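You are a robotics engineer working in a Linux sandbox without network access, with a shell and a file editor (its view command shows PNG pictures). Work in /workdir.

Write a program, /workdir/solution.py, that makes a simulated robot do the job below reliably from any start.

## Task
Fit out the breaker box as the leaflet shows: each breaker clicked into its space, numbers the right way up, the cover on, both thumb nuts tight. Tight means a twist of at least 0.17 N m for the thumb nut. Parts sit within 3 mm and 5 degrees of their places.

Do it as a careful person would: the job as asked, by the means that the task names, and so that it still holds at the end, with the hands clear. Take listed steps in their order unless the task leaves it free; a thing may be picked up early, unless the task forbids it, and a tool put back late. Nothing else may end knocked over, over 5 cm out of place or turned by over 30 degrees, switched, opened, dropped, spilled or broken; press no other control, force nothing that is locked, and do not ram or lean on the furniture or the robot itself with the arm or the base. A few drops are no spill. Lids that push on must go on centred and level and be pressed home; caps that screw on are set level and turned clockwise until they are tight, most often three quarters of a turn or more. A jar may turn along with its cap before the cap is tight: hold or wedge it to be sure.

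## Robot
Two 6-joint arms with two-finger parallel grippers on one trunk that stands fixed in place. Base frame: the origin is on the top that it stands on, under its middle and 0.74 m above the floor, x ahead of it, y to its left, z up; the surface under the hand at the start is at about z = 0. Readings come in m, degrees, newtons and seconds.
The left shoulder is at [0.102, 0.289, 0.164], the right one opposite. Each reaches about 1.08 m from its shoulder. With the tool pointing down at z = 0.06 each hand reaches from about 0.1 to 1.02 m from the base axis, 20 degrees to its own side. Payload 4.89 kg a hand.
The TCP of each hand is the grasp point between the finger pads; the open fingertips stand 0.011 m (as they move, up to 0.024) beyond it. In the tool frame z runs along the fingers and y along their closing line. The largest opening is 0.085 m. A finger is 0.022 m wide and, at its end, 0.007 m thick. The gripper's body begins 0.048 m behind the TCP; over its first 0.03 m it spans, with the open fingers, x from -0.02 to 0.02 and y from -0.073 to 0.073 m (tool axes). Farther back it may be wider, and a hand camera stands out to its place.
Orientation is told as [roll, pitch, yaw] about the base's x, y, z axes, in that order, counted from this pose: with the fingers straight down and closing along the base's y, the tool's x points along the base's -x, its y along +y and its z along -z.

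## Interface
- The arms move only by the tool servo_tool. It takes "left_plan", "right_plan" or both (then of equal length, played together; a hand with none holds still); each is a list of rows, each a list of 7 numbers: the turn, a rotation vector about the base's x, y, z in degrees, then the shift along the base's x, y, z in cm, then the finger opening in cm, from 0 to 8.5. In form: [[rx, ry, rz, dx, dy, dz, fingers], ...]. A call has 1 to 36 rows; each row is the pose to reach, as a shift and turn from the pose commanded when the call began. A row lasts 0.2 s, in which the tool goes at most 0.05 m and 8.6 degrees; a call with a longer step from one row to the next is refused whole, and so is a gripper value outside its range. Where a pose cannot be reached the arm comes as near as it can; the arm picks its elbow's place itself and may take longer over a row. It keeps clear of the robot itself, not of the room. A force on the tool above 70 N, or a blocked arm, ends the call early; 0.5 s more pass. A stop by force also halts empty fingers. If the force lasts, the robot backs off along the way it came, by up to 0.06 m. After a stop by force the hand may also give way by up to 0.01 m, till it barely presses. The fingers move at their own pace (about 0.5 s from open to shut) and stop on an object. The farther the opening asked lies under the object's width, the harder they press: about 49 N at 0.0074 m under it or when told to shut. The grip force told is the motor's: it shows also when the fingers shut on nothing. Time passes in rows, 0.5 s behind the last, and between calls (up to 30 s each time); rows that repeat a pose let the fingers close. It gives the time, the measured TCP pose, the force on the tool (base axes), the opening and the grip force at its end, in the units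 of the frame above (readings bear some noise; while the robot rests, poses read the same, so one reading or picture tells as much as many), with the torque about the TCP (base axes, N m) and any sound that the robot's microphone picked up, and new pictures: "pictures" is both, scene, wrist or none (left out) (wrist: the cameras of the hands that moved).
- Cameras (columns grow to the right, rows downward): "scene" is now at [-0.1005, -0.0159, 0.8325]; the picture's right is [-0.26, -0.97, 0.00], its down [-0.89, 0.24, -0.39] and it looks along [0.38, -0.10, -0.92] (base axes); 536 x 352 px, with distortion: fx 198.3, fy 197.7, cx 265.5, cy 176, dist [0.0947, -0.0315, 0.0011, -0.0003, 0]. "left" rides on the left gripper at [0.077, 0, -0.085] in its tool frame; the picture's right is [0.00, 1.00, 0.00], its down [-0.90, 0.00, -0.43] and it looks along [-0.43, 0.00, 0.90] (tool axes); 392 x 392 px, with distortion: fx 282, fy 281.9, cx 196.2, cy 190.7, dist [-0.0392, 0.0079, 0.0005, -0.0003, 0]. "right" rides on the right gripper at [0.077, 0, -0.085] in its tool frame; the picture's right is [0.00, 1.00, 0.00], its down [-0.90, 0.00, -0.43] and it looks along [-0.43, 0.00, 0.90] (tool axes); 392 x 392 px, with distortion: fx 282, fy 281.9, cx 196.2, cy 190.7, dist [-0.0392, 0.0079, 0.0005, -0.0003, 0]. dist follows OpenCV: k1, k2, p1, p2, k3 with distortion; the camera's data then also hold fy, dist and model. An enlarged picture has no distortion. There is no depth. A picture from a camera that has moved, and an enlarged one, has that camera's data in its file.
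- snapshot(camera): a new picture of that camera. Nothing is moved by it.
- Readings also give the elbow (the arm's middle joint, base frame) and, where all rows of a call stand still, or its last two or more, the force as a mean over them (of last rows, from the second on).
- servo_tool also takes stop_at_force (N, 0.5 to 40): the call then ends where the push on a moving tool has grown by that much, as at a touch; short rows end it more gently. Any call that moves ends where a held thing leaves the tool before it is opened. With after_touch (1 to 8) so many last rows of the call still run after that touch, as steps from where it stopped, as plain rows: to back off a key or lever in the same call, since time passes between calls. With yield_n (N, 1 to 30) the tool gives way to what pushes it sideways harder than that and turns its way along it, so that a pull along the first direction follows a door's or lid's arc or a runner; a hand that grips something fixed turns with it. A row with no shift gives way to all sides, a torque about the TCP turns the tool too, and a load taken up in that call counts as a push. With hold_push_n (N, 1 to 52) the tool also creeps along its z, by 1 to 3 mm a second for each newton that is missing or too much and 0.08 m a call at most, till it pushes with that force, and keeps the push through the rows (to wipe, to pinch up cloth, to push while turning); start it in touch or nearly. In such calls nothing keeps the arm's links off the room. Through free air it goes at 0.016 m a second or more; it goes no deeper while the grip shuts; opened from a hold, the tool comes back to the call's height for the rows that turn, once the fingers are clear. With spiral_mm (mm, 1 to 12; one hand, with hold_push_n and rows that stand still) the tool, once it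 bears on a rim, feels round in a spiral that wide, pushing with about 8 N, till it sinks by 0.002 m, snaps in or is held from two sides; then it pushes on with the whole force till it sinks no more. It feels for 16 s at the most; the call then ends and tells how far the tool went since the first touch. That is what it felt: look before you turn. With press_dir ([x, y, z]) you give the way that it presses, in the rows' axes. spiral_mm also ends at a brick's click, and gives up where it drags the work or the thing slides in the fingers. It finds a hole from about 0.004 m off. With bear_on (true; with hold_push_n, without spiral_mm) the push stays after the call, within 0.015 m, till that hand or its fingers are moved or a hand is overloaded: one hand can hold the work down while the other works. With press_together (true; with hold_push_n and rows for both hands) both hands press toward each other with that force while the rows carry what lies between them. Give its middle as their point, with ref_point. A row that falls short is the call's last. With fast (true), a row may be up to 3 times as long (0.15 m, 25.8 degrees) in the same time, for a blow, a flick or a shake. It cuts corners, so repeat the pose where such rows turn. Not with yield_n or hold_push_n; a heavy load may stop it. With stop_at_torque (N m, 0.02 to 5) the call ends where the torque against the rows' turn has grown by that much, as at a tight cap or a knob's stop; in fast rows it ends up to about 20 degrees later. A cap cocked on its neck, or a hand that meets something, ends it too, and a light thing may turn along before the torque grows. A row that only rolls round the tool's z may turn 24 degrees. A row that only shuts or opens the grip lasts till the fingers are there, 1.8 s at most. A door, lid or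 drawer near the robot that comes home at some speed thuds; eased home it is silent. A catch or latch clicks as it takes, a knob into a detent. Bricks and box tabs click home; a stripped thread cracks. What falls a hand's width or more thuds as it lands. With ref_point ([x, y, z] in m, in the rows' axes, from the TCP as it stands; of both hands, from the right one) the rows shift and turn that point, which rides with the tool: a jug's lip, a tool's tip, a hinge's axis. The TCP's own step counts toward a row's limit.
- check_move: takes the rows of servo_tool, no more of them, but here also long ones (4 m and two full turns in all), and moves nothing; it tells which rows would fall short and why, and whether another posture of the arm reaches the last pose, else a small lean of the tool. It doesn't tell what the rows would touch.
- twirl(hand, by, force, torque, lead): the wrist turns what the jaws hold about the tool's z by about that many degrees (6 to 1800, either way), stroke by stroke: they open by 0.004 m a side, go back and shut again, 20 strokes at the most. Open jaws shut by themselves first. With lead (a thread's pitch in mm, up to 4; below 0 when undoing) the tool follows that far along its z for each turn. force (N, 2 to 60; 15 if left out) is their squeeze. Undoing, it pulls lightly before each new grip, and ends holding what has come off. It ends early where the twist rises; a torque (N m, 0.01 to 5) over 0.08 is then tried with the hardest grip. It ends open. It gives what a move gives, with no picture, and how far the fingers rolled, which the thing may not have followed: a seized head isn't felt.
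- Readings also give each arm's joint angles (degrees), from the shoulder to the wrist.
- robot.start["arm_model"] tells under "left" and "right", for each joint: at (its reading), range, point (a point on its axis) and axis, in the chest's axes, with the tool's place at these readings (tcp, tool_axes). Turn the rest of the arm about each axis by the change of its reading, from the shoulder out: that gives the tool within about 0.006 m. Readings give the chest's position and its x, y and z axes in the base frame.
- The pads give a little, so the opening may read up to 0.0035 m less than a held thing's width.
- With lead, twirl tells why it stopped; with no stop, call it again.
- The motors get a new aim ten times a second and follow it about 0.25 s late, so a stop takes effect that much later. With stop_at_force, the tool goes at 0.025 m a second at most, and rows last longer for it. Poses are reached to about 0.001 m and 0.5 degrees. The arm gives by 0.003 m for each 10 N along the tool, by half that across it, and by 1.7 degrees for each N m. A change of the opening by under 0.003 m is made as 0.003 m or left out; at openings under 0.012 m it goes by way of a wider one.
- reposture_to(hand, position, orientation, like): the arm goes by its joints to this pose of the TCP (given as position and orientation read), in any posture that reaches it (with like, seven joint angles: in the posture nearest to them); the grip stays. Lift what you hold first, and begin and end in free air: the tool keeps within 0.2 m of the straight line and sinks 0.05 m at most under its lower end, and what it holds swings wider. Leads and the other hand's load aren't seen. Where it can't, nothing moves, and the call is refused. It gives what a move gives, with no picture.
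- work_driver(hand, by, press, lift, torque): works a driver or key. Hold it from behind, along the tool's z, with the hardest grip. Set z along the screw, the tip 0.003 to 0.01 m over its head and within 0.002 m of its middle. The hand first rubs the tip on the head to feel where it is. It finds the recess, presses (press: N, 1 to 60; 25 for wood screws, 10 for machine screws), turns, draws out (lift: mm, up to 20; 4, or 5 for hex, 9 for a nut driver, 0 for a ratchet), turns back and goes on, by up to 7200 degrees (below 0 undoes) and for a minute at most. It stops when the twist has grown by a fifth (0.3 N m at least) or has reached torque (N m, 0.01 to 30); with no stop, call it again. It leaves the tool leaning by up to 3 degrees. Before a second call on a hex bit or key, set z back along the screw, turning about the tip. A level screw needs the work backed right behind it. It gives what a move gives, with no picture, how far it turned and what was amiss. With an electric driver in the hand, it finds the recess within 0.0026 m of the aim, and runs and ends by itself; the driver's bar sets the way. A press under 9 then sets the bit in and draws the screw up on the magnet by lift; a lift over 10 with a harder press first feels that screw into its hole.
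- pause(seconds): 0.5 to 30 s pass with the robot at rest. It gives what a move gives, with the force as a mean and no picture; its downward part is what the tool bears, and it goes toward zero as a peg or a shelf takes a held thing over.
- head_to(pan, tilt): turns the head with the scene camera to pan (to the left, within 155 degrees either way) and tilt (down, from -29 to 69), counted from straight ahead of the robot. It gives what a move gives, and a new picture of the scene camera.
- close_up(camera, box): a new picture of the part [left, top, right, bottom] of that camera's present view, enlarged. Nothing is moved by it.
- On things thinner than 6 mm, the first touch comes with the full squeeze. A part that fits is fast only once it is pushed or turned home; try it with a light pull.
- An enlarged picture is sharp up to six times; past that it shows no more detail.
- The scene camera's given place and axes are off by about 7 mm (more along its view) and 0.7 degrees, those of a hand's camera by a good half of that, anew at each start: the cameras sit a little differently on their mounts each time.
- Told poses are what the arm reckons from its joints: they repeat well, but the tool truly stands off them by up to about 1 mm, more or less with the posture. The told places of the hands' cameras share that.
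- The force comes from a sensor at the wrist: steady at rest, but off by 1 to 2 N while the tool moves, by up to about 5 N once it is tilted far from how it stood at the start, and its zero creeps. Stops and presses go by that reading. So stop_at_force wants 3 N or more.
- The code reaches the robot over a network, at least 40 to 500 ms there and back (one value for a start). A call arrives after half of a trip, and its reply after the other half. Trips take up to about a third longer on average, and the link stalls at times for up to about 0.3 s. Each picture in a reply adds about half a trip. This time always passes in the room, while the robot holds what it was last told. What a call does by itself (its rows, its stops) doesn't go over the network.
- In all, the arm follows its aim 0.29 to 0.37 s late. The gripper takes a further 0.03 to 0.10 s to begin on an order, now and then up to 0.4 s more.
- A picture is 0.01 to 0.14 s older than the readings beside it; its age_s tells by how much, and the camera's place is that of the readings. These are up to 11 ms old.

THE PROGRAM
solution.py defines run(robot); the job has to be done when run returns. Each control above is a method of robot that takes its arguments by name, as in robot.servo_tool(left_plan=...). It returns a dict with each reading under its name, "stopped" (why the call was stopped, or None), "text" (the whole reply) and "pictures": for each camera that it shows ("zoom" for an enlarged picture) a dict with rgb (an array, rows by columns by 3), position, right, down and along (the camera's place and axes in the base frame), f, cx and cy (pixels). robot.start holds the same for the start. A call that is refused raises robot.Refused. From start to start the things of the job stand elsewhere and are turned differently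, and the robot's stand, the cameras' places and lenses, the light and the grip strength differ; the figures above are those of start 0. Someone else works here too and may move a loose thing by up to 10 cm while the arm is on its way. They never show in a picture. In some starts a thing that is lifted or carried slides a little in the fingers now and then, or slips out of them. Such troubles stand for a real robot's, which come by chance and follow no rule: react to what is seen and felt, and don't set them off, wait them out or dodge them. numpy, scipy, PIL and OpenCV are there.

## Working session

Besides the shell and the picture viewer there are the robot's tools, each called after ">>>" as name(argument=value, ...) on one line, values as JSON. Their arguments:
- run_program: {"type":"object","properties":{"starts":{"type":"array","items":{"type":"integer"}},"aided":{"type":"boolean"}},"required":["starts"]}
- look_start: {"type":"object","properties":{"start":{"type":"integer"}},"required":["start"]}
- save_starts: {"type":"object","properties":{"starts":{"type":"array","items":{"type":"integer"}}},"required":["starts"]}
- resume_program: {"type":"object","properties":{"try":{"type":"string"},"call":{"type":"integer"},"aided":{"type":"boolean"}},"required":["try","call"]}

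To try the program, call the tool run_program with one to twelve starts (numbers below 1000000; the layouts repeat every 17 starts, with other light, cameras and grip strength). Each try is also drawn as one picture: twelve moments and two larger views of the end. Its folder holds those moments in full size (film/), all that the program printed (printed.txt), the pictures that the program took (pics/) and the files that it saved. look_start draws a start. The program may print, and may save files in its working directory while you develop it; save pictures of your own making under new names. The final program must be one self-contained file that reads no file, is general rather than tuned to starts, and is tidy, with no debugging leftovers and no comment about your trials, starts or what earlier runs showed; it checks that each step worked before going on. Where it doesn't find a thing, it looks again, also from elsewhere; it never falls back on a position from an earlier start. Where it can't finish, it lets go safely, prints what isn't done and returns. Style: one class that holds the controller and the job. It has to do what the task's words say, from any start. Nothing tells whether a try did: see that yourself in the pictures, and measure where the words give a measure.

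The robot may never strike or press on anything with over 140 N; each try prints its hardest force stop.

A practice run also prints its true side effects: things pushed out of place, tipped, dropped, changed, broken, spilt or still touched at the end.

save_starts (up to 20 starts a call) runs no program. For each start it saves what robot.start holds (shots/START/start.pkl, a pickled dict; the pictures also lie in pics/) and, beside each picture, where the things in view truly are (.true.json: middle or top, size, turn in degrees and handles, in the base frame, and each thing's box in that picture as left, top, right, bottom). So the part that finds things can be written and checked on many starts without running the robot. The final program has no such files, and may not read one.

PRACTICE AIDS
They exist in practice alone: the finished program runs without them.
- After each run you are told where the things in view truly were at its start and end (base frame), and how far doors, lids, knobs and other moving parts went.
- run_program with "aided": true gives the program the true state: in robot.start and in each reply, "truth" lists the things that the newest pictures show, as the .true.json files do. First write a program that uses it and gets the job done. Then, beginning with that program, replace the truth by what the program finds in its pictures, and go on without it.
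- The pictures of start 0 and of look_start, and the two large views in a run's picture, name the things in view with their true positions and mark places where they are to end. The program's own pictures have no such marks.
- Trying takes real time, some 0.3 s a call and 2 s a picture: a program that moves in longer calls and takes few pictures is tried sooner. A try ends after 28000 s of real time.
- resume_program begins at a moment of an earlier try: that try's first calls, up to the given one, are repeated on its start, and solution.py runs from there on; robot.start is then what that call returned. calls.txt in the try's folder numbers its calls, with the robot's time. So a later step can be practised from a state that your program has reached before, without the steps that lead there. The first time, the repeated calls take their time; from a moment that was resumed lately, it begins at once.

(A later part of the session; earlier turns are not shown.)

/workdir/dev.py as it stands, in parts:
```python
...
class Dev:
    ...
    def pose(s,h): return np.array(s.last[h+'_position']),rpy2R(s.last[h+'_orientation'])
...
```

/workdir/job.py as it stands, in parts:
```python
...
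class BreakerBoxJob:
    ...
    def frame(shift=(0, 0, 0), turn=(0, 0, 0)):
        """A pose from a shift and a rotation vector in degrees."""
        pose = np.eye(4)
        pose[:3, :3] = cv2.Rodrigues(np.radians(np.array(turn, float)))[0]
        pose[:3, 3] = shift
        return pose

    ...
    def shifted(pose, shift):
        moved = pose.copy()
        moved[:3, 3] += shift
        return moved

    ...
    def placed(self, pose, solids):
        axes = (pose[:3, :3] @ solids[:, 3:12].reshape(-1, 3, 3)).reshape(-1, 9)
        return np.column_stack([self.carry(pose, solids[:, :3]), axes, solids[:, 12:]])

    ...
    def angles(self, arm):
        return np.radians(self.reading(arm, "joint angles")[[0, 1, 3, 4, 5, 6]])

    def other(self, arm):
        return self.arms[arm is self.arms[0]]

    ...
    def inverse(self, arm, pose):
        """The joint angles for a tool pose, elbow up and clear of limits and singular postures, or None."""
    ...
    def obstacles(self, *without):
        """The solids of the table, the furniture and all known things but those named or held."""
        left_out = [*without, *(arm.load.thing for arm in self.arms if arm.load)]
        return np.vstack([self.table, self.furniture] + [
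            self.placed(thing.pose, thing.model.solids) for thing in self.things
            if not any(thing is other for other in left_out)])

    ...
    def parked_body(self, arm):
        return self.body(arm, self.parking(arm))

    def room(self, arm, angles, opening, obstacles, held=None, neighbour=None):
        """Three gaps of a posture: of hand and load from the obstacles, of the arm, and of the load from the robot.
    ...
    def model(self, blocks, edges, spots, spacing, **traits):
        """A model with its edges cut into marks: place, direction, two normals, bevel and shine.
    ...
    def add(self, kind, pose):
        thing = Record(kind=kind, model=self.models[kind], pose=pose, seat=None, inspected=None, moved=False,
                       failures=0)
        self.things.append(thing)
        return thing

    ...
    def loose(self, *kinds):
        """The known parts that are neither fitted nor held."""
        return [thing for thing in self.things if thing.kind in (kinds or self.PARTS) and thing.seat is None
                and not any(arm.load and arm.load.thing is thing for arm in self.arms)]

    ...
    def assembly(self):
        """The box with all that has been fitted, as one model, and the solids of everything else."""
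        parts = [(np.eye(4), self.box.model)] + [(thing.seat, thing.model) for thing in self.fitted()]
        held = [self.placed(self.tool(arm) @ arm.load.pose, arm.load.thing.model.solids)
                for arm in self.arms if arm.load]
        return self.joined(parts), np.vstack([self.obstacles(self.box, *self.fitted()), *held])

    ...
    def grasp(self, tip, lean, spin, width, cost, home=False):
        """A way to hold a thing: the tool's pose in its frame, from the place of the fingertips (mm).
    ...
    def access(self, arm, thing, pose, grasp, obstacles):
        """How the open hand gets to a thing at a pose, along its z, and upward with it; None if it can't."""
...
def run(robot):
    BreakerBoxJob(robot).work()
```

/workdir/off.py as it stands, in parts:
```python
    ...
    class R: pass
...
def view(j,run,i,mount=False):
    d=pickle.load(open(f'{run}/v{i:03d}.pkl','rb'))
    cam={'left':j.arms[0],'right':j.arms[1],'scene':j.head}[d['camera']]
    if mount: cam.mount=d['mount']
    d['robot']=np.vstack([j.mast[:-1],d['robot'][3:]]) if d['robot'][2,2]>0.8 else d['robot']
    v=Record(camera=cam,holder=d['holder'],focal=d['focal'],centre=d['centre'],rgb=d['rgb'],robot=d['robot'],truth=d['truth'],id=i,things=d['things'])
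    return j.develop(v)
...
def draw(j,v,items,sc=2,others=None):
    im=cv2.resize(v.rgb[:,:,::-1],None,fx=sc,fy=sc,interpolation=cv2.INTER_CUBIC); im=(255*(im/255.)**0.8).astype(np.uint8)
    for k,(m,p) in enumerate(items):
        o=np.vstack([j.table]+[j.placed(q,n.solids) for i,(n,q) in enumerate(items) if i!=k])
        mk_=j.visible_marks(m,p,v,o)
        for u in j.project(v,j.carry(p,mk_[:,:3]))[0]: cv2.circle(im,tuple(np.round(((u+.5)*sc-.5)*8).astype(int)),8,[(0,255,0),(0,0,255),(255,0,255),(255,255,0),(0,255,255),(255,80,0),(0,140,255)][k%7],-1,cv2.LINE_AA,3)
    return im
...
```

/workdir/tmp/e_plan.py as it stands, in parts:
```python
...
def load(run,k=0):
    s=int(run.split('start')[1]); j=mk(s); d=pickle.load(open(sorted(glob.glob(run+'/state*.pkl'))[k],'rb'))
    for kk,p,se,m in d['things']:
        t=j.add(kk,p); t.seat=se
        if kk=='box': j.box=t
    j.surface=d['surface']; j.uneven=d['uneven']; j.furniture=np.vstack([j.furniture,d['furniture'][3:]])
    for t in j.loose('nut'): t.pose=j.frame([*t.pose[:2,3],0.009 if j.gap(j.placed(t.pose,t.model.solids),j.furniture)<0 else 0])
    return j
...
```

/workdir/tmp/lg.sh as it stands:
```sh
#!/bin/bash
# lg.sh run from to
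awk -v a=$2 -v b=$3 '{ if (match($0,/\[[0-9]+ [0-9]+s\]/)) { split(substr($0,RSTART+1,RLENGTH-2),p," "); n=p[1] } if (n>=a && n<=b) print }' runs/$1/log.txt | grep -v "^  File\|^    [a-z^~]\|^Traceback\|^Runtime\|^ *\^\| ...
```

View /workdir/tmp/a.png

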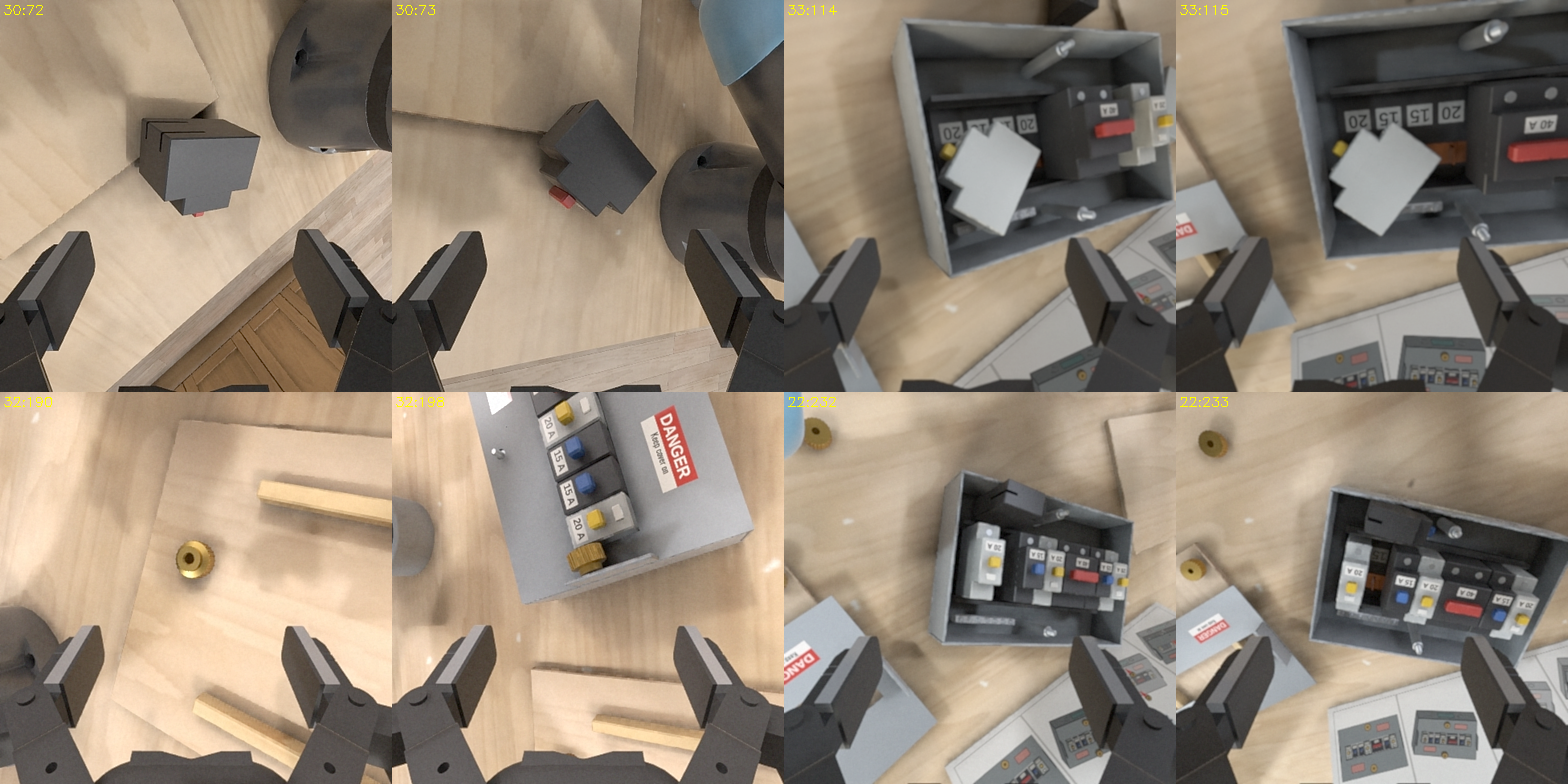

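```bash
cd /workdir && tmp/lg.sh 021_start25 391 408 230; for s in 17:95:104 19:305:335 32:360:375 23:49:62; do IFS=: read a b c <<< $s; echo == $a; tmp/lg.sh 021_start$a $b $c 330 | grep -v "refit\|grip v\|hover" | cut -c1-330; done
```

```text
[391 988s] === install single [63.5, 0.0, 11.0] real 3447
[391 988s] plan right single@[228.8, 304.7, 19.9] tilt 84 w76 lean 39 to [473.0, 314.0] lean 45 up 1 cpu 0.8
   refit single@[228.7, 304.4, 19.0] tilt 85 True 0.79/310 0.78/315 0.75/314 v [114, 115] moved 0.9
[398 1025s] plan right single@[228.7, 304.4, 19.0] tilt 85 w76 lean 40 to [473.0, 314.0] lean 45 up 1 cpu 1.3
   hover 0.67/148 v 116
   grip v117 0.83/106 marks 102 change [-1.6, -0.2, -0.1] [0.0, 0.0, -0.0] open 76.0
   INDUCED DROP row 9 of 19
[407 1045s] MISHAP the single has slipped out  v 117 lost [418.0, 404.0, 76.0]
== 17
      * [100 299s] servo_tool right p [457.0, 425.7, 28.9] F [0.6, -0.6, -1.7] T [0.04, 0.14, 0.06] open 75.9 ["stopped in row 10 (right hand): the force on the tool changed by as much as was asked; the commanded pose now lies on the row's line, as far along as the tool got"]
[102 303s] plan left double@[456.9, 434.2, 23.9] tilt 90 w76 lean 53 to [518.0, 434.0] lean 38 up 1 cpu 1.0
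[102 303s] MISHAP the right arm has no free way  v 33 lost None
[104 310s] plan left double@[456.9, 434.2, 23.9] tilt 90 w76 lean 53 to [518.0, 434.0] lean 38 up 1 cpu 0.6
== 19
[311 740s] plan right single@[123.3, 205.0, 12.4] tilt 90 w76 lean 22 to [100.0, 180.0] lean 68 up 1 cpu 1.3
      * [312 746s] servo_tool right p [120.6, 222.7, 80.9] F [-0.1, 0.6, 0.7] T [-0.06, 0.0, 0.02] open 85.3 ['right hand out of reach, approached as far as the arm can: row 13 (row 13: the arm would meet the other arm; short by 0.003 m and 6.0 degrees)']
[312 746s] MISHAP the right arm fell short of its aim  v 92 lost None
      * [314 748s] servo_tool right p [120.7, 222.7, 80.9] F [0.0, 0.6, 0.8] T [-0.05, 0.03, 0.01] open 85.3 ['right hand out of reach, approached as far as the arm can: row 1 (row 1: the arm would meet the other arm; short by 0.02 m and 0.0 degrees)']
[314 748s] MISHAP the right arm fell short of its aim  v 92 lost None
[314 748s] plan right single@[123.3, 205.0, 12.4] tilt 90 w76 lean 22 to [100.0, 180.0] lean 68 up 1 cpu 1.3
[318 754s] plan right single@[123.6, 204.9, 12.4] tilt 90 w76 lean 22 to [100.0, 180.0] lean 68 up 1 cpu 1.4
   load v97 0.96/126 change [0.1, -0.2, -0.1] [-0.0, 0.1, -0.1] vs ideal [1.7, -0.3, -0.3] [-0.0, -0.4, -0.1] open 76.0
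      * [331 779s] servo_tool right p [112.2, 179.2, 27.9] F [-0.7, 5.7, -1.1] T [-0.34, -0.03, 0.81] open 76.0 ["stopped in row 8 (right hand): the force on the tool changed by as much as was asked; the commanded pose now lies on the row's line, as far along as the tool got"]
[333 782s] plan left single@[101.4, 178.9, 34.4] tilt 1 w44 lean 1 SEAT cpu 0.0
[333 782s] MISHAP the right arm has no free way  v 97 lost None
[335 790s] plan left single@[101.4, 178.9, 34.4] tilt 1 w44 lean 1 SEAT cpu 0.0
== 32
[360 966s] plan right single@[368.0, 256.1, 20.9] tilt 90 w44 lean 30 to [560.0, 380.0] lean 60 up 1 cpu 1.9
      * [369 989s] servo_tool right p [452.3, 370.6, 96.1] F [0.3, -1.0, 0.1] T [0.08, 0.02, 0.09] open 0.0 ['stopped in row 14 (right hand): the held thing left the tool; the commanded pose is now the measured one']
[370 990s] MISHAP the single has slipped out  v 112 lost [467.0, 353.0, 66.0]
[373 996s] MISHAP the right arm has no free way  v 112 lost None
[373 996s] plan left single@[244.7, 320.2, 40.3] tilt 139 w25 lean 4 to [590.0, 423.0] lean 52 up 0 cpu 2.7
[373 996s] MISHAP the right arm has no free way  v 112 lost None
[373 996s] plan left single@[244.7, 320.2, 40.3] tilt 139 w25 lean 4 to [590.0, 423.0] lean 52 up 0 cpu 2.2
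== 23
[49 199s] plan right double@[204.6, 339.2, 33.5] tilt 90 w76 lean 15 to [533.0, 355.0] lean 15 up 0 cpu 1.6
   INDUCED DROP row 5 of 11
[58 221s] MISHAP the double has slipped out  v 22 lost [466.0, 380.0, 77.0]
[61 226s] MISHAP the right arm has no free way  v 22 lost None
```

```bash
cd /workdir && cat >> tmp/e_plan.py <<'E'
def loadv(run,i):
    s=int(run.split('start')[1]); j=load(run,0); d=pickle.load(open(run+'/v%03d.pkl'%i,'rb')); j.things=[]
    st=pickle.load(open(sorted(glob.glob(run+'/state*.pkl'))[0],'rb'))
    for c,m,w in zip((*j.arms,j.head),st['mounts'],st['wood']): c.mount=m; c.wood=w
    j.head.pose=st['head']
    for kk,p,se in d['things']:
        t=j.add(kk,p); t.seat=se
        if kk=='box': j.box=t
    return j
def why(j,arm,thing,pose,grasp,obstacles):
    tool=pose@grasp.pose
    if tool[2,2]>-0.35: return 'up'
    poses=[tool@j.frame((0,0,-b)) for b in (0,0.02,j.HOVER)]
    P=[j.inverse(arm,s) for s in poses+[j.shifted(tool,(0,0,j.HOVER))]]
    if any(a is None for a in P): return 'ik'
    nb=j.parked_body(j.other(arm)); R=np.array([j.room(arm,a,min(0.085,grasp.width+0.008),obstacles,neighbour=nb) for a in P])
    return 'hand %.0f own %.0f'%tuple(R.min(0)[:2]*1000)
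E
cat > tmp/e1.py <<'E'
from e_plan import *
j=loadv('runs/021_start30',73); t=j.loose('double')[0]; print(t.pose)
obs=j.obstacles(t)
for a in j.arms:
    for g in t.model.grasps:
        w=why(j,a,t,t.pose,g,obs)
        if w!='up': T=t.pose@g.pose; print(a.name,'w%.0f'%(g.width*1000),'z',T[:3,2].round(2),'x',T[:3,0].round(1),w)
E
cd tmp && python - <<'E' 2>&1 | grep -v " ik" | head -70
import os,sys; os.chdir('/workdir'); sys.path.insert(0,'/workdir/tmp'); exec(open('tmp/e1.py').read())
E
```

```text
[[-0.007 -0.808  0.589  0.214]
 [-0.157  0.583  0.798  0.365]
 [-0.988 -0.087 -0.131  0.034]
 [ 0.     0.     0.     1.   ]]
left w44 z [-0.08 -0.26 -0.96] x [-0.6 -0.8  0.3] hand 13 own -33
left w44 z [-0.16 -0.36 -0.92] x [-0.6 -0.7  0.4] hand 12 own -18
left w76 z [-0.16 -0.36 -0.92] x [-0.6 -0.7  0.4] hand 16 own -50
left w44 z [-0.23 -0.45 -0.86] x [-0.5 -0.7  0.5] hand 11 own -1
left w76 z [-0.23 -0.45 -0.86] x [-0.5 -0.7  0.5] hand 15 own -36
left w44 z [-0.3  -0.53 -0.79] x [-0.5 -0.6  0.6] hand 10 own 17
left w76 z [-0.3  -0.53 -0.79] x [-0.5 -0.6  0.6] hand 14 own -20
left w44 z [-0.36 -0.61 -0.7 ] x [-0.5 -0.5  0.7] hand 8 own 20
left w76 z [-0.36 -0.61 -0.7 ] x [-0.5 -0.5  0.7] hand 13 own -3
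left w44 z [-0.42 -0.67 -0.61] x [-0.4 -0.5  0.8] hand 7 own 20
left w76 z [-0.42 -0.67 -0.61] x [-0.4 -0.5  0.8] hand 11 own 15
left w44 z [-0.47 -0.73 -0.5 ] x [-0.4 -0.4  0.9] hand 7 own 20
left w76 z [-0.47 -0.73 -0.5 ] x [-0.4 -0.4  0.9] hand 10 own 20
left w44 z [-0.51 -0.77 -0.38] x [-0.3 -0.3  0.9] hand 6 own 17
left w76 z [-0.51 -0.77 -0.38] x [-0.3 -0.3  0.9] hand 9 own 18
right w44 z [ 0.29  0.26 -0.92] x [-0.5 -0.8 -0.4] hand 12 own -2
right w76 z [ 0.29  0.26 -0.92] x [-0.5 -0.8 -0.4] hand 16 own -7
right w44 z [ 0.22  0.16 -0.96] x [-0.5 -0.8 -0.3] hand 14 own 6
right w76 z [ 0.22  0.16 -0.96] x [-0.5 -0.8 -0.3] hand 17 own -4
right w44 z [ 0.15  0.05 -0.99] x [-0.6 -0.8 -0.1] hand 15 own -2
right w76 z [ 0.15  0.05 -0.99] x [-0.6 -0.8 -0.1] hand 19 own 4
right w44 z [ 0.07 -0.05 -1.  ] x [-0.6 -0.8  0. ] hand 16 own -35
right w76 z [ 0.07 -0.05 -1.  ] x [-0.6 -0.8  0. ] hand 21 own -11
right w76 z [-0.01 -0.16 -0.99] x [-0.6 -0.8  0.1] hand 19 own -42
right w44 z [ 0.29  0.26 -0.92] x [0.5 0.8 0.4] hand 12 own -2
right w76 z [ 0.29  0.26 -0.92] x [0.5 0.8 0.4] hand 16 own -7
right w44 z [ 0.22  0.16 -0.96] x [0.5 0.8 0.3] hand 14 own 6
right w76 z [ 0.22  0.16 -0.96] x [0.5 0.8 0.3] hand 17 own -4
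right w44 z [ 0.15  0.05 -0.99] x [0.6 0.8 0.1] hand 15 own -2
right w76 z [ 0.15  0.05 -0.99] x [0.6 0.8 0.1] hand 19 own 4
right w44 z [ 0.07 -0.05 -1.  ] x [ 0.6  0.8 -0. ] hand 16 own -35
right w76 z [ 0.07 -0.05 -1.  ] x [ 0.6  0.8 -0. ] hand 21 own -11
right w76 z [-0.01 -0.16 -0.99] x [ 0.6  0.8 -0.1] hand 19 own -42
```

```bash
cd /workdir && cat > tmp/e1.py <<'E'
from e_plan import *
j=loadv('runs/021_start30',73); t=j.loose('double')[0]
obs=j.obstacles(t)
for a in j.arms:
    nb=j.parked_body(j.other(a))
    for g in t.model.grasps:
        w=why(j,a,t,t.pose,g,obs)
        if w.startswith('hand') and int(w.split()[3])>=4:
            T=t.pose@g.pose; held=j.placed(np.linalg.inv(g.pose),t.model.solids)
            print(a.name,'w%.0f'%(g.width*1000),'z',T[:3,2].round(2),w,[round(1000*j.room(a,j.inverse(a,j.shifted(T,(0,0,h))),g.width,obs,held,nb)[2]) for h in (0,.015,.03,.045,.06)],j.access(a,t,t.pose,g,obs) is not None)
    print(np.degrees(j.angles(a)))
E
PYTHONPATH=$PYTHONPATH:/workdir/tmp python tmp/e1.py
```

```text
left w44 z [-0.3  -0.53 -0.79] hand 10 own 17 [35, 22, 9, -2, -13] False
left w44 z [-0.36 -0.61 -0.7 ] hand 8 own 20 [35, 22, 10, -2, -12] False
left w44 z [-0.42 -0.67 -0.61] hand 7 own 20 [36, 23, 10, -1, -11] False
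left w76 z [-0.42 -0.67 -0.61] hand 11 own 15 [36, 23, 11, -1, -11] False
left w44 z [-0.47 -0.73 -0.5 ] hand 7 own 20 [36, 23, 11, -1, -11] False
left w76 z [-0.47 -0.73 -0.5 ] hand 10 own 20 [37, 24, 11, 0, -11] False
left w44 z [-0.51 -0.77 -0.38] hand 6 own 17 [37, 24, 11, 0, -11] False
left w76 z [-0.51 -0.77 -0.38] hand 9 own 18 [37, 24, 12, 1, -10] False
[-155.  -27.  122.   95.   90.    0.]
right w44 z [ 0.22  0.16 -0.96] hand 14 own 6 [40, 40, 40, 40, 40] False
right w76 z [ 0.15  0.05 -0.99] hand 19 own 4 [40, 40, 40, 40, 40] False
right w44 z [ 0.22  0.16 -0.96] hand 14 own 6 [40, 40, 40, 40, 40] False
right w76 z [ 0.15  0.05 -0.99] hand 19 own 4 [40, 40, 40, 40, 40] False
[-155.  -27.  122.   95.   90.    0.]
```

```bash
cd /workdir && tmp/lg.sh 021_start20 340 480 250 | grep -v "refit\|hover" | cut -c1-200 | head -60; tmp/lg.sh 021_start20 545 570 250 | cut -c1-250; tmp/lg.sh 021_start17 495 520 250 | cut -c1-350; grep -h "calibrate" runs/021_start*/log.txt | cut -c1-90
```

```text
      * [347 881s] servo_tool left p [64.0, 0.7, 160.3] F [-0.7, 0.8, -1.7] T [0.17, -0.03, 0.01] open 43.9 []
   load v104 0.97/97 change [-0.1, 0.1, 0.1] [-0.0, 0.0, -0.0] vs ideal [-0.1, 0.1, 0.4] [-0.0, -0.1, -0.0] open 43.9
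   box v104 0.78/528 change [-0.1, 0.4, -0.0] -0.14
      * [349 883s] servo_tool left p [64.0, 0.1, 148.4] F [-0.9, 0.9, -1.6] T [0.18, -0.02, 0.02] open 43.9 []
      * [350 889s] servo_tool left p [63.3, -0.1, 80.8] F [-0.5, 1.1, -0.3] T [0.13, -0.1, 0.01] open 43.9 ["stopped in row 25 (left hand): the force on the tool changed by as much as was asked; the c
      * [351 890s] servo_tool left p [62.7, 0.0, 80.5] F [1.6, 0.5, 13.3] T [0.27, 0.01, -0.04] open 43.9 []
      * [352 892s] servo_tool left p [63.1, -0.2, 79.7] F [6.2, -1.2, 25.0] T [0.28, 0.07, -0.06] open 43.9 ['heard: snap']
      * [353 893s] servo_tool left p [63.1, -0.2, 79.7] F [-0.2, 0.7, 0.4] T [0.11, -0.1, 0.0] open 43.9 []
   box v105 0.81/729 change [-0.4, -0.1, -0.0] -0.0
[356 896s] === install cover [0.0, 0.0, 56.0] real 3107
[356 896s] plan right cover@[333.3, -342.3, 37.4] tilt 0 w3 lean 0 SEAT cpu 0.1
[363 917s] plan right cover@[330.7, -343.3, 37.2] tilt 0 w3 lean 0 SEAT cpu 0.0
   grip v109 1.00/62 marks 60 change [-1.2, 0.4, -0.2] [-0.0, -0.0, 0.0] open 2.9
      * [372 936s] servo_tool right p [-123.8, -1.7, 124.0] F [-0.6, 0.4, -4.1] T [-0.2, -0.37, -0.02] open 3.2 []
   load v110 1.00/60 change [-0.1, 0.0, 1.7] [-0.6, 0.1, -0.0] vs ideal [-1.8, 0.4, 1.8] [-0.6, 0.1, -0.0] open 3.2
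   box v110 0.47/165 0.26/122 change [0.0, 0.0, 0.0] 0.0
[373 936s] MISHAP the box isn't in sight  v 110 lost None
   load v111 1.00/60 change [-0.0, 0.0, 1.2] [-0.1, 1.2, -0.0] vs ideal [-1.8, 0.5, 3.0] [-0.7, 1.3, -0.0] open 3.2
      * [379 952s] servo_tool right p [350.4, -220.4, 50.9] F [0.2, -1.0, -4.0] T [0.58, -0.06, 0.02] open 2.9 ["stopped in row 9 (right hand): the force on the tool changed by as much as was asked; t
   box v113 0.64/2593 change [0.7, 1.7, -0.0] 0.21
[389 980s] plan right cover@[329.6, -342.2, 37.0] tilt 1 w3 lean 1 SEAT cpu 0.1
[393 987s] plan right cover@[329.0, -341.7, 36.7] tilt 0 w3 lean 0 SEAT cpu 0.0
   grip v118 0.95/62 marks 62 change [-0.5, 0.4, -0.1] [-0.0, 0.0, 0.0] open 2.9
      * [402 1005s] servo_tool right p [-122.9, -0.5, 124.6] F [-1.0, 0.7, -4.4] T [-0.14, -0.36, -0.01] open 3.2 []
   load v119 0.94/62 change [0.0, 0.0, 1.8] [-0.6, 0.5, 0.1] vs ideal [-0.7, 0.4, 2.2] [-0.6, 0.7, 0.1] open 3.2
   box v119 0.54/166 0.28/120 change [0.0, 0.0, 0.0] 0.0
[403 1005s] MISHAP the box isn't in sight  v 119 lost None
   load v120 1.00/62 change [-0.1, 0.0, -0.2] [-0.0, -0.6, -0.1] vs ideal [-0.8, 0.4, 2.1] [-0.6, 0.2, 0.0] open 3.2
      * [409 1021s] servo_tool right p [350.4, -219.6, 50.6] F [-0.3, -0.8, -2.1] T [0.4, -0.2, -0.01] open 2.9 ["stopped in row 9 (right hand): the force on the tool changed by as much as was asked; 
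   box v122 0.60/2604 change [0.1, -0.2, -0.0] 0.03
[419 1048s] plan right cover@[328.4, -341.0, 36.1] tilt 0 w3 lean 0 SEAT cpu 0.1
[423 1055s] plan right cover@[327.7, -340.6, 36.9] tilt 0 w3 lean 0 SEAT cpu 0.0
   grip v127 0.92/62 marks 61 change [-1.4, 0.4, -0.2] [-0.0, 0.0, 0.0] open 2.9
      * [432 1073s] servo_tool right p [-124.0, -1.9, 123.8] F [-0.7, 0.7, -4.8] T [-0.13, -0.36, 0.0] open 3.2 []
   load v128 1.00/61 change [-0.0, 0.0, 1.5] [-0.6, 0.2, 0.0] vs ideal [-1.4, 0.4, 1.8] [-0.6, 0.0, 0.0] open 3.2
   box v128 0.54/172 0.25/123 change [0.0, 0.0, 0.0] 0.0
[433 1073s] MISHAP the box isn't in sight  v 128 lost None
[435 1085s] MISHAP the cover has slipped out  v 128 lost [324.0, -335.0, 78.0]
   box v130 0.63/2601 change [-0.1, 0.2, -0.0] 0.02
[452 1132s] detect FALLEN ['cover'] [0.164, 0.484, -0.495, -0.175] cpu 73 1 v [132, 133, 134, 135] ['cover@[272.3, -304.1, 38.5] tilt 1 m1.73']
[452 1132s] plan right cover@[272.3, -304.1, 38.5] tilt 1 w3 lean 1 SEAT cpu 0.0
[456 1167s] plan right cover@[272.4, -303.6, 38.3] tilt 1 w3 lean 1 SEAT cpu 0.0
   grip v139 0.99/61 marks 59 change [-0.1, 0.4, -0.2] [-0.0, 0.0, 0.0] open 2.9
      * [465 1184s] servo_tool right p [-123.5, -1.5, 124.5] F [-0.8, 1.1, -4.3] T [-0.09, -0.41, 0.01] open 3.2 []
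   load v140 0.98/59 change [-0.1, 0.0, 2.0] [-0.5, 0.1, -0.1] vs ideal [-1.8, 0.4, 2.3] [-0.5, -0.2, -0.0] open 3.2
   box v140 0.51/166 0.28/124 change [0.0, 0.0, 0.0] 0.0
[466 1184s] MISHAP the box isn't in sight  v 140 lost None
   load v141 1.00/59 change [0.2, 0.0, 1.1] [-0.2, 1.3, 0.1] vs ideal [-1.6, 0.5, 3.3] [-0.7, 1.1, 0.1] open 3.2
      * [472 1198s] servo_tool right p [352.5, -209.5, 52.6] F [-0.1, -0.8, -3.3] T [0.43, -0.22, -0.01] open 2.9 ["stopped in row 9 (right hand): the force on the tool changed by as much as was asked
   box v143 0.69/2671 change [0.2, -0.2, -0.0] -0.08
      * [545 1323s] servo_tool right p [-126.1, -3.0, 105.8] F [0.1, 0.4, -4.4] T [-0.22, -0.43, 0.01] open 3.2 []
      * [546 1325s] servo_tool right p [-125.5, -3.2, 94.7] F [-0.9, 0.3, -3.1] T [-0.12, -0.34, -0.01] open 2.9 ["stopped in row 6 (right hand): the force on the tool changed by as much as was asked; the commanded pose now lies on the row's line, as
      * [547 1326s] servo_tool right p [-125.9, -3.0, 105.4] F [-0.5, 0.9, -4.6] T [-0.14, -0.41, 0.0] open 3.2 []
      * [548 1328s] servo_tool right p [-124.3, 0.2, 106.3] F [-0.6, 0.4, -4.7] T [-0.17, -0.33, -0.01] open 3.2 []
      * [549 1330s] servo_tool right p [-124.5, 0.2, 84.5] F [0.4, 0.4, -4.3] T [-0.13, -0.36, -0.1] open 3.2 ["stopped in row 10 (right hand): the force on the tool changed by as much as was asked; the commanded pose now lies on the row's line, as f
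      * [550 1331s] servo_tool right p [-124.0, -0.5, 84.8] F [1.3, 0.6, -0.5] T [-0.01, -0.13, -0.49] open 3.2 []
   refit cover@[264.6, -24.0, 71.1] tilt 0 True 0.87/654 0.87/654 0.87/654 v [151, 152] moved 1.3
   confirm cover True seat [263.5, -24.6, 71.0]
[556 1341s] === install nut [0.0, 68.0, 58.0] real 4378
[556 1341s] plan right nut@[210.5, -225.7, 15.4] tilt 0 w25 lean 0 SEAT cpu 0.2
   refit nut@[199.5, -342.3, 16.8] tilt 0 True 0.81/123 0.83/123 0.66/133 v [153, 154] moved 1.4
   refit nut@[210.7, -225.4, 16.8] tilt 0 True 0.95/157 0.94/157 0.77/187 v [153, 154] moved 1.4
[560 1348s] plan right nut@[210.7, -225.4, 16.8] tilt 0 w25 lean 0 SEAT cpu 0.2
   hover 0.85/73 v 155
[565 1359s] MISHAP the fingers missed the nut  v 155 lost None
[567 1363s] plan left nut@[199.5, -342.3, 16.8] tilt 0 w25 lean 0 SEAT cpu 0.2
   refit nut@[199.6, -340.8, 17.0] tilt 0 True 0.95/146 0.94/148 0.66/180 v [156, 157] moved 1.5
   refit nut@[210.7, -225.4, 16.8] tilt 0 None 0.20/41 v [156, 157] moved 0.0
[497 1360s] === install nut [0.0, -68.0, 58.0] real 4388
[497 1360s] plan left nut@[11.5, -297.1, 8.0] tilt 0 w25 lean 0 SEAT cpu 0.1
   refit nut@[11.2, -297.5, 8.1] tilt 0 True 0.92/153 0.92/153 0.73/185 v [131, 132] moved 0.5
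[501 1368s] plan left nut@[11.2, -297.5, 8.1] tilt 0 w25 lean 0 SEAT cpu 0.1
      * [503 1373s] check_move left p [10.7, -297.3, 89.4] F [1.0, 0.1, 0.7] T [-0.01, 0.12, 0.03] open 41.3 ['left hand would fall short: row 1, 2, 3, 4, 5, 6 (row 1: the arm would meet the other arm; short by 0.01 m and 0.0 degrees; another posture
[503 1373s] MISHAP the left arm doesn't reach the nut that way  v 132 lost None
[505 1376s] plan left nut@[11.2, -297.5, 8.1] tilt 0 w25 lean 0 SEAT cpu 0.1
   refit nut@[11.5, -297.2, 8.6] tilt 0 True 0.90/150 0.90/150 0.73/180 v [133, 134] moved 0.6
[509 1382s] plan left nut@[11.5, -297.2, 8.6] tilt 0 w25 lean 0 SEAT cpu 0.1
      * [511 1386s] check_move left p [11.4, -297.5, 89.9] F [0.7, -0.3, -0.1] T [0.04, 0.09, 0.0] open 41.3 ['left hand would fall short: row 1, 2, 3, 4, 5, 6 (row 1: the arm would meet the other arm; short by 0.013 m and 0.0 degrees; another postur
[511 1386s] MISHAP the left arm doesn't reach the nut that way  v 134 lost None
[513 1389s] plan right nut@[11.5, -297.2, 8.6] tilt 0 w25 lean 30 to [98.0, -186.0] lean 30 up 1 cpu 1.6
   refit nut@[13.0, -298.0, 8.0] tilt 0 True 0.86/152 0.87/154 0.65/186 v [135, 136] moved 1.8
[17 44s] calibrate right True 0.81/2346 [255.4, -90.5, 1.0] -86.41
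[31 85s] calibrate left True 0.84/2239 [255.4, -89.8, 0.8] -86.95
[17 42s] calibrate right True 0.89/2370 [278.1, -57.2, 1.0] -152.66
[29 80s] calibrate left True 0.85/2253 [278.2, -56.0, 1.5] -152.84
[17 42s] calibrate right True 0.81/2352 [262.8, -23.6, 1.0] 144.18
[31 86s] calibrate left True 0.92/2250 [263.9, -22.1, 1.2] 144.03
[18 47s] calibrate right True 0.93/2267 [305.8, -57.9, 0.7] -121.94
[31 89s] calibrate left True 0.91/2339 [306.3, -57.6, 1.0] -121.9
[18 52s] calibrate right True 0.89/2379 [287.1, -83.3, 0.7] -9.47
[30 91s] calibrate left True 0.90/2190 [286.4, -82.7, 0.3] -9.67
[17 44s] calibrate right True 0.93/2333 [247.8, -121.5, 1.1] 113.26
[31 87s] calibrate left True 0.93/2254 [248.6, -121.2, 0.8] 113.46
[17 41s] calibrate right True 0.90/2256 [271.9, -22.3, 0.8] -166.89
[31 84s] calibrate left True 0.88/2283 [272.0, -22.1, 1.0] -167.0
[21 74s] calibrate right True 0.83/2426 [270.6, -56.6, 0.9] 162.28
[33 117s] calibrate left True 0.87/2311 [271.2, -56.0, 1.2] 162.15
[17 44s] calibrate right False 0.71/2290 0.71/2285 [319.0, 43.7, 0.0] 5.93
[33 88s] calibrate right True 0.76/2255 [312.9, 44.0, 0.6] 5.44
[46 127s] calibrate left True 0.91/2396 [313.0, 43.1, 0.7] 5.63
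[18 45s] calibrate right True 0.79/2243 [309.0, 7.4, 0.5] 169.16
[30 80s] calibrate left True 0.81/2349 [308.0, 8.3, 1.2] 169.39
[18 48s] calibrate right True 0.88/2242 [278.5, 48.6, 1.0] -77.1
[30 85s] calibrate left True 0.78/2269 [277.7, 49.5, 0.3] -76.96
[17 43s] calibrate right True 0.81/2250 [304.3, -29.9, 1.6] -105.2
[31 86s] calibrate left True 0.92/2231 [304.3, -29.7, 0.9] -105.12
```

```bash
cd /workdir && tmp/lg.sh 021_start20 473 545 250 | grep -v "hover" | cut -c1-200 | head -40; sed -n '560,567p' runs/021_start20/calls.txt; cat > tmp/e2.py <<'E'
from e_plan import *
ims=[]
for run,i in (('20',110),('20',113),('20',155),('30',10)):
    j=loadv('runs/021_start'+run,i if run=='20' else 27); v=view(j,'runs/021_start'+run,i,run=='20')
    m,o=j.assembly() if run=='20' else (j.box.model,None)
    it=[(m,j.box.pose)]+[(t.model,t.pose) for t in j.loose('nut')]
    ims.append(draw(j,v,it,2))
cv2.imwrite('tmp/a.png',np.vstack([np.hstack(ims[:2]),np.hstack(ims[2:])]))
E
PYTHONPATH=$PYTHONPATH:/workdir/tmp python tmp/e2.py
```

```text
[482 1227s] plan right cover@[270.9, -302.6, 40.1] tilt 1 w3 lean 1 SEAT cpu 0.0
   refit nut@[198.3, -342.5, 17.4] tilt 0 None 0.97/30 v [145, 146] moved 0.0
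   refit nut@[210.5, -225.7, 15.4] tilt 0 True 0.80/140 0.82/139 0.62/170 v [145, 146] moved 2.2
   refit cover@[271.1, -301.9, 38.4] tilt 1 True 0.94/776 0.94/776 0.94/776 v [145, 146] moved 1.8
[486 1234s] plan right cover@[271.1, -301.9, 38.4] tilt 1 w3 lean 1 SEAT cpu 0.0
   grip v148 0.98/60 marks 59 change [-1.0, 0.4, -0.2] [-0.0, 0.0, 0.0] open 2.9
      * [495 1252s] servo_tool right p [-123.0, -1.3, 121.2] F [-1.0, 0.7, -4.9] T [-0.11, -0.34, 0.01] open 3.2 []
   load v149 1.00/59 change [-0.1, 0.1, 1.9] [-0.6, 0.2, -0.1] vs ideal [-1.5, 0.5, 0.2] [-0.6, 0.6, -0.0] open 3.2
   box v149 0.57/151 change [-1.6, 0.8, -0.0] 0.98
      * [497 1253s] servo_tool right p [-124.4, -1.6, 103.7] F [-0.3, 0.5, -4.0] T [-0.18, -0.4, 0.01] open 3.2 []
      * [498 1255s] servo_tool right p [-124.5, -0.9, 94.9] F [-0.6, 0.9, -4.5] T [-0.13, -0.38, -0.01] open 2.9 ["stopped in row 6 (right hand): the force on the tool changed by as much as was asked;
      * [499 1256s] servo_tool right p [-123.9, -1.5, 105.1] F [-0.6, 0.8, -4.4] T [-0.13, -0.38, -0.01] open 3.2 []
      * [500 1258s] servo_tool right p [-122.9, -1.6, 105.0] F [-0.5, 1.1, -5.2] T [-0.12, -0.42, 0.0] open 3.2 []
      * [501 1259s] servo_tool right p [-123.0, -1.8, 96.1] F [-0.9, 0.1, -3.2] T [-0.17, -0.32, 0.01] open 2.9 ["stopped in row 5 (right hand): the force on the tool changed by as much as was asked; 
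      * [502 1260s] servo_tool right p [-123.4, -1.9, 104.8] F [-0.5, 0.7, -4.8] T [-0.16, -0.41, -0.02] open 2.9 []
      * [503 1262s] servo_tool right p [-125.1, -1.8, 104.6] F [-0.4, 0.2, -4.5] T [-0.2, -0.37, 0.0] open 3.2 []
      * [504 1263s] servo_tool right p [-125.5, -2.1, 95.8] F [-0.9, 0.5, -3.0] T [-0.11, -0.36, 0.0] open 2.9 ["stopped in row 5 (right hand): the force on the tool changed by as much as was asked; t
      * [505 1265s] servo_tool right p [-125.0, -1.6, 104.8] F [-0.8, 1.3, -4.8] T [-0.07, -0.4, -0.02] open 2.9 []
      * [506 1266s] servo_tool right p [-123.6, -0.2, 104.7] F [-0.7, 0.8, -4.4] T [-0.14, -0.38, -0.01] open 3.2 []
      * [507 1268s] servo_tool right p [-124.3, -0.3, 86.5] F [-1.8, 1.5, -4.4] T [-0.1, -0.33, -0.28] open 3.2 ["stopped in row 9 (right hand): the force on the tool changed by as much as was asked; 
      * [508 1270s] servo_tool right p [-123.5, -0.1, 104.5] F [-0.5, 0.2, -4.5] T [-0.21, -0.33, -0.01] open 3.2 []
      * [509 1271s] servo_tool right p [-123.8, -2.6, 104.3] F [-0.9, 1.1, -4.6] T [-0.08, -0.38, -0.03] open 3.2 []
      * [510 1272s] servo_tool right p [-124.1, -2.7, 95.9] F [-0.8, 0.1, -3.0] T [-0.17, -0.36, 0.0] open 2.9 ["stopped in row 5 (right hand): the force on the tool changed by as much as was asked; t
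      * [511 1274s] servo_tool right p [-124.1, -2.6, 104.3] F [-1.1, 0.3, -4.6] T [-0.16, -0.32, -0.01] open 2.9 []
      * [512 1275s] servo_tool right p [-122.4, -2.3, 105.0] F [-1.4, 0.2, -5.2] T [-0.13, -0.26, -0.02] open 3.2 []
      * [513 1277s] servo_tool right p [-122.5, -1.1, 95.6] F [-0.4, 0.9, -4.2] T [-0.15, -0.41, 0.0] open 2.9 ["stopped in row 6 (right hand): the force on the tool changed by as much as was asked; t
      * [514 1278s] servo_tool right p [-122.6, -2.3, 105.2] F [-0.8, 0.9, -5.0] T [-0.12, -0.37, -0.01] open 2.9 []
      * [515 1279s] servo_tool right p [-126.2, -3.2, 105.1] F [-0.0, 1.1, -4.1] T [-0.17, -0.49, -0.02] open 3.2 []
      * [516 1281s] servo_tool right p [-126.1, -2.9, 95.7] F [-1.1, 0.2, -2.4] T [-0.14, -0.34, -0.01] open 2.9 ["stopped in row 6 (right hand): the force on the tool changed by as much as was asked;
      * [517 1282s] servo_tool right p [-126.4, -2.5, 104.9] F [-0.3, 0.6, -4.4] T [-0.19, -0.42, -0.02] open 2.9 []
      * [518 1283s] servo_tool right p [-124.0, 0.7, 104.7] F [-1.1, 0.4, -4.8] T [-0.14, -0.28, 0.01] open 3.2 []
      * [519 1286s] servo_tool right p [-124.3, 0.5, 86.0] F [-0.3, -0.8, -5.4] T [-0.21, -0.38, -0.28] open 3.2 ["stopped in row 9 (right hand): the force on the tool changed by as much as was asked;
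      * [520 1287s] servo_tool right p [-123.8, 1.2, 104.8] F [-0.8, 0.2, -4.6] T [-0.21, -0.31, -0.02] open 3.2 []
      * [521 1288s] servo_tool right p [-123.7, -3.4, 104.7] F [-1.0, 0.5, -4.6] T [-0.12, -0.33, 0.0] open 3.2 []
      * [522 1290s] servo_tool right p [-124.5, -3.7, 95.7] F [-0.9, 0.5, -2.7] T [-0.1, -0.35, -0.01] open 2.9 ["stopped in row 6 (right hand): the force on the tool changed by as much as was asked; 
      * [523 1291s] servo_tool right p [-124.2, -4.4, 104.8] F [-0.7, 0.6, -4.4] T [-0.18, -0.36, -0.02] open 2.9 []
      * [525 1295s] servo_tool right p [-122.9, -1.9, 123.1] F [-0.9, 0.5, -5.0] T [-0.16, -0.35, -0.02] open 3.2 []
   load v150 1.00/59 change [0.1, 0.0, 1.5] [-0.1, 1.2, 0.0] vs ideal [-1.5, 0.5, 1.7] [-0.8, 1.8, 0.0] open 3.2
   box v150 0.58/168 change [0.3, -0.0, 0.0] 0.24
      * [527 1297s] servo_tool right p [-123.3, -2.4, 105.8] F [-0.4, 0.9, -4.0] T [-0.14, -0.43, -0.01] open 3.2 []
560 1348.0 s close_up
561 1354.0 s servo_tool
562 1354.1 s check_move
563 1354.3 s close_up
564 1357.8 s servo_tool
565 1359.4 s servo_tool
566 1361.0 s servo_tool
567 1362.8 s servo_tool
```

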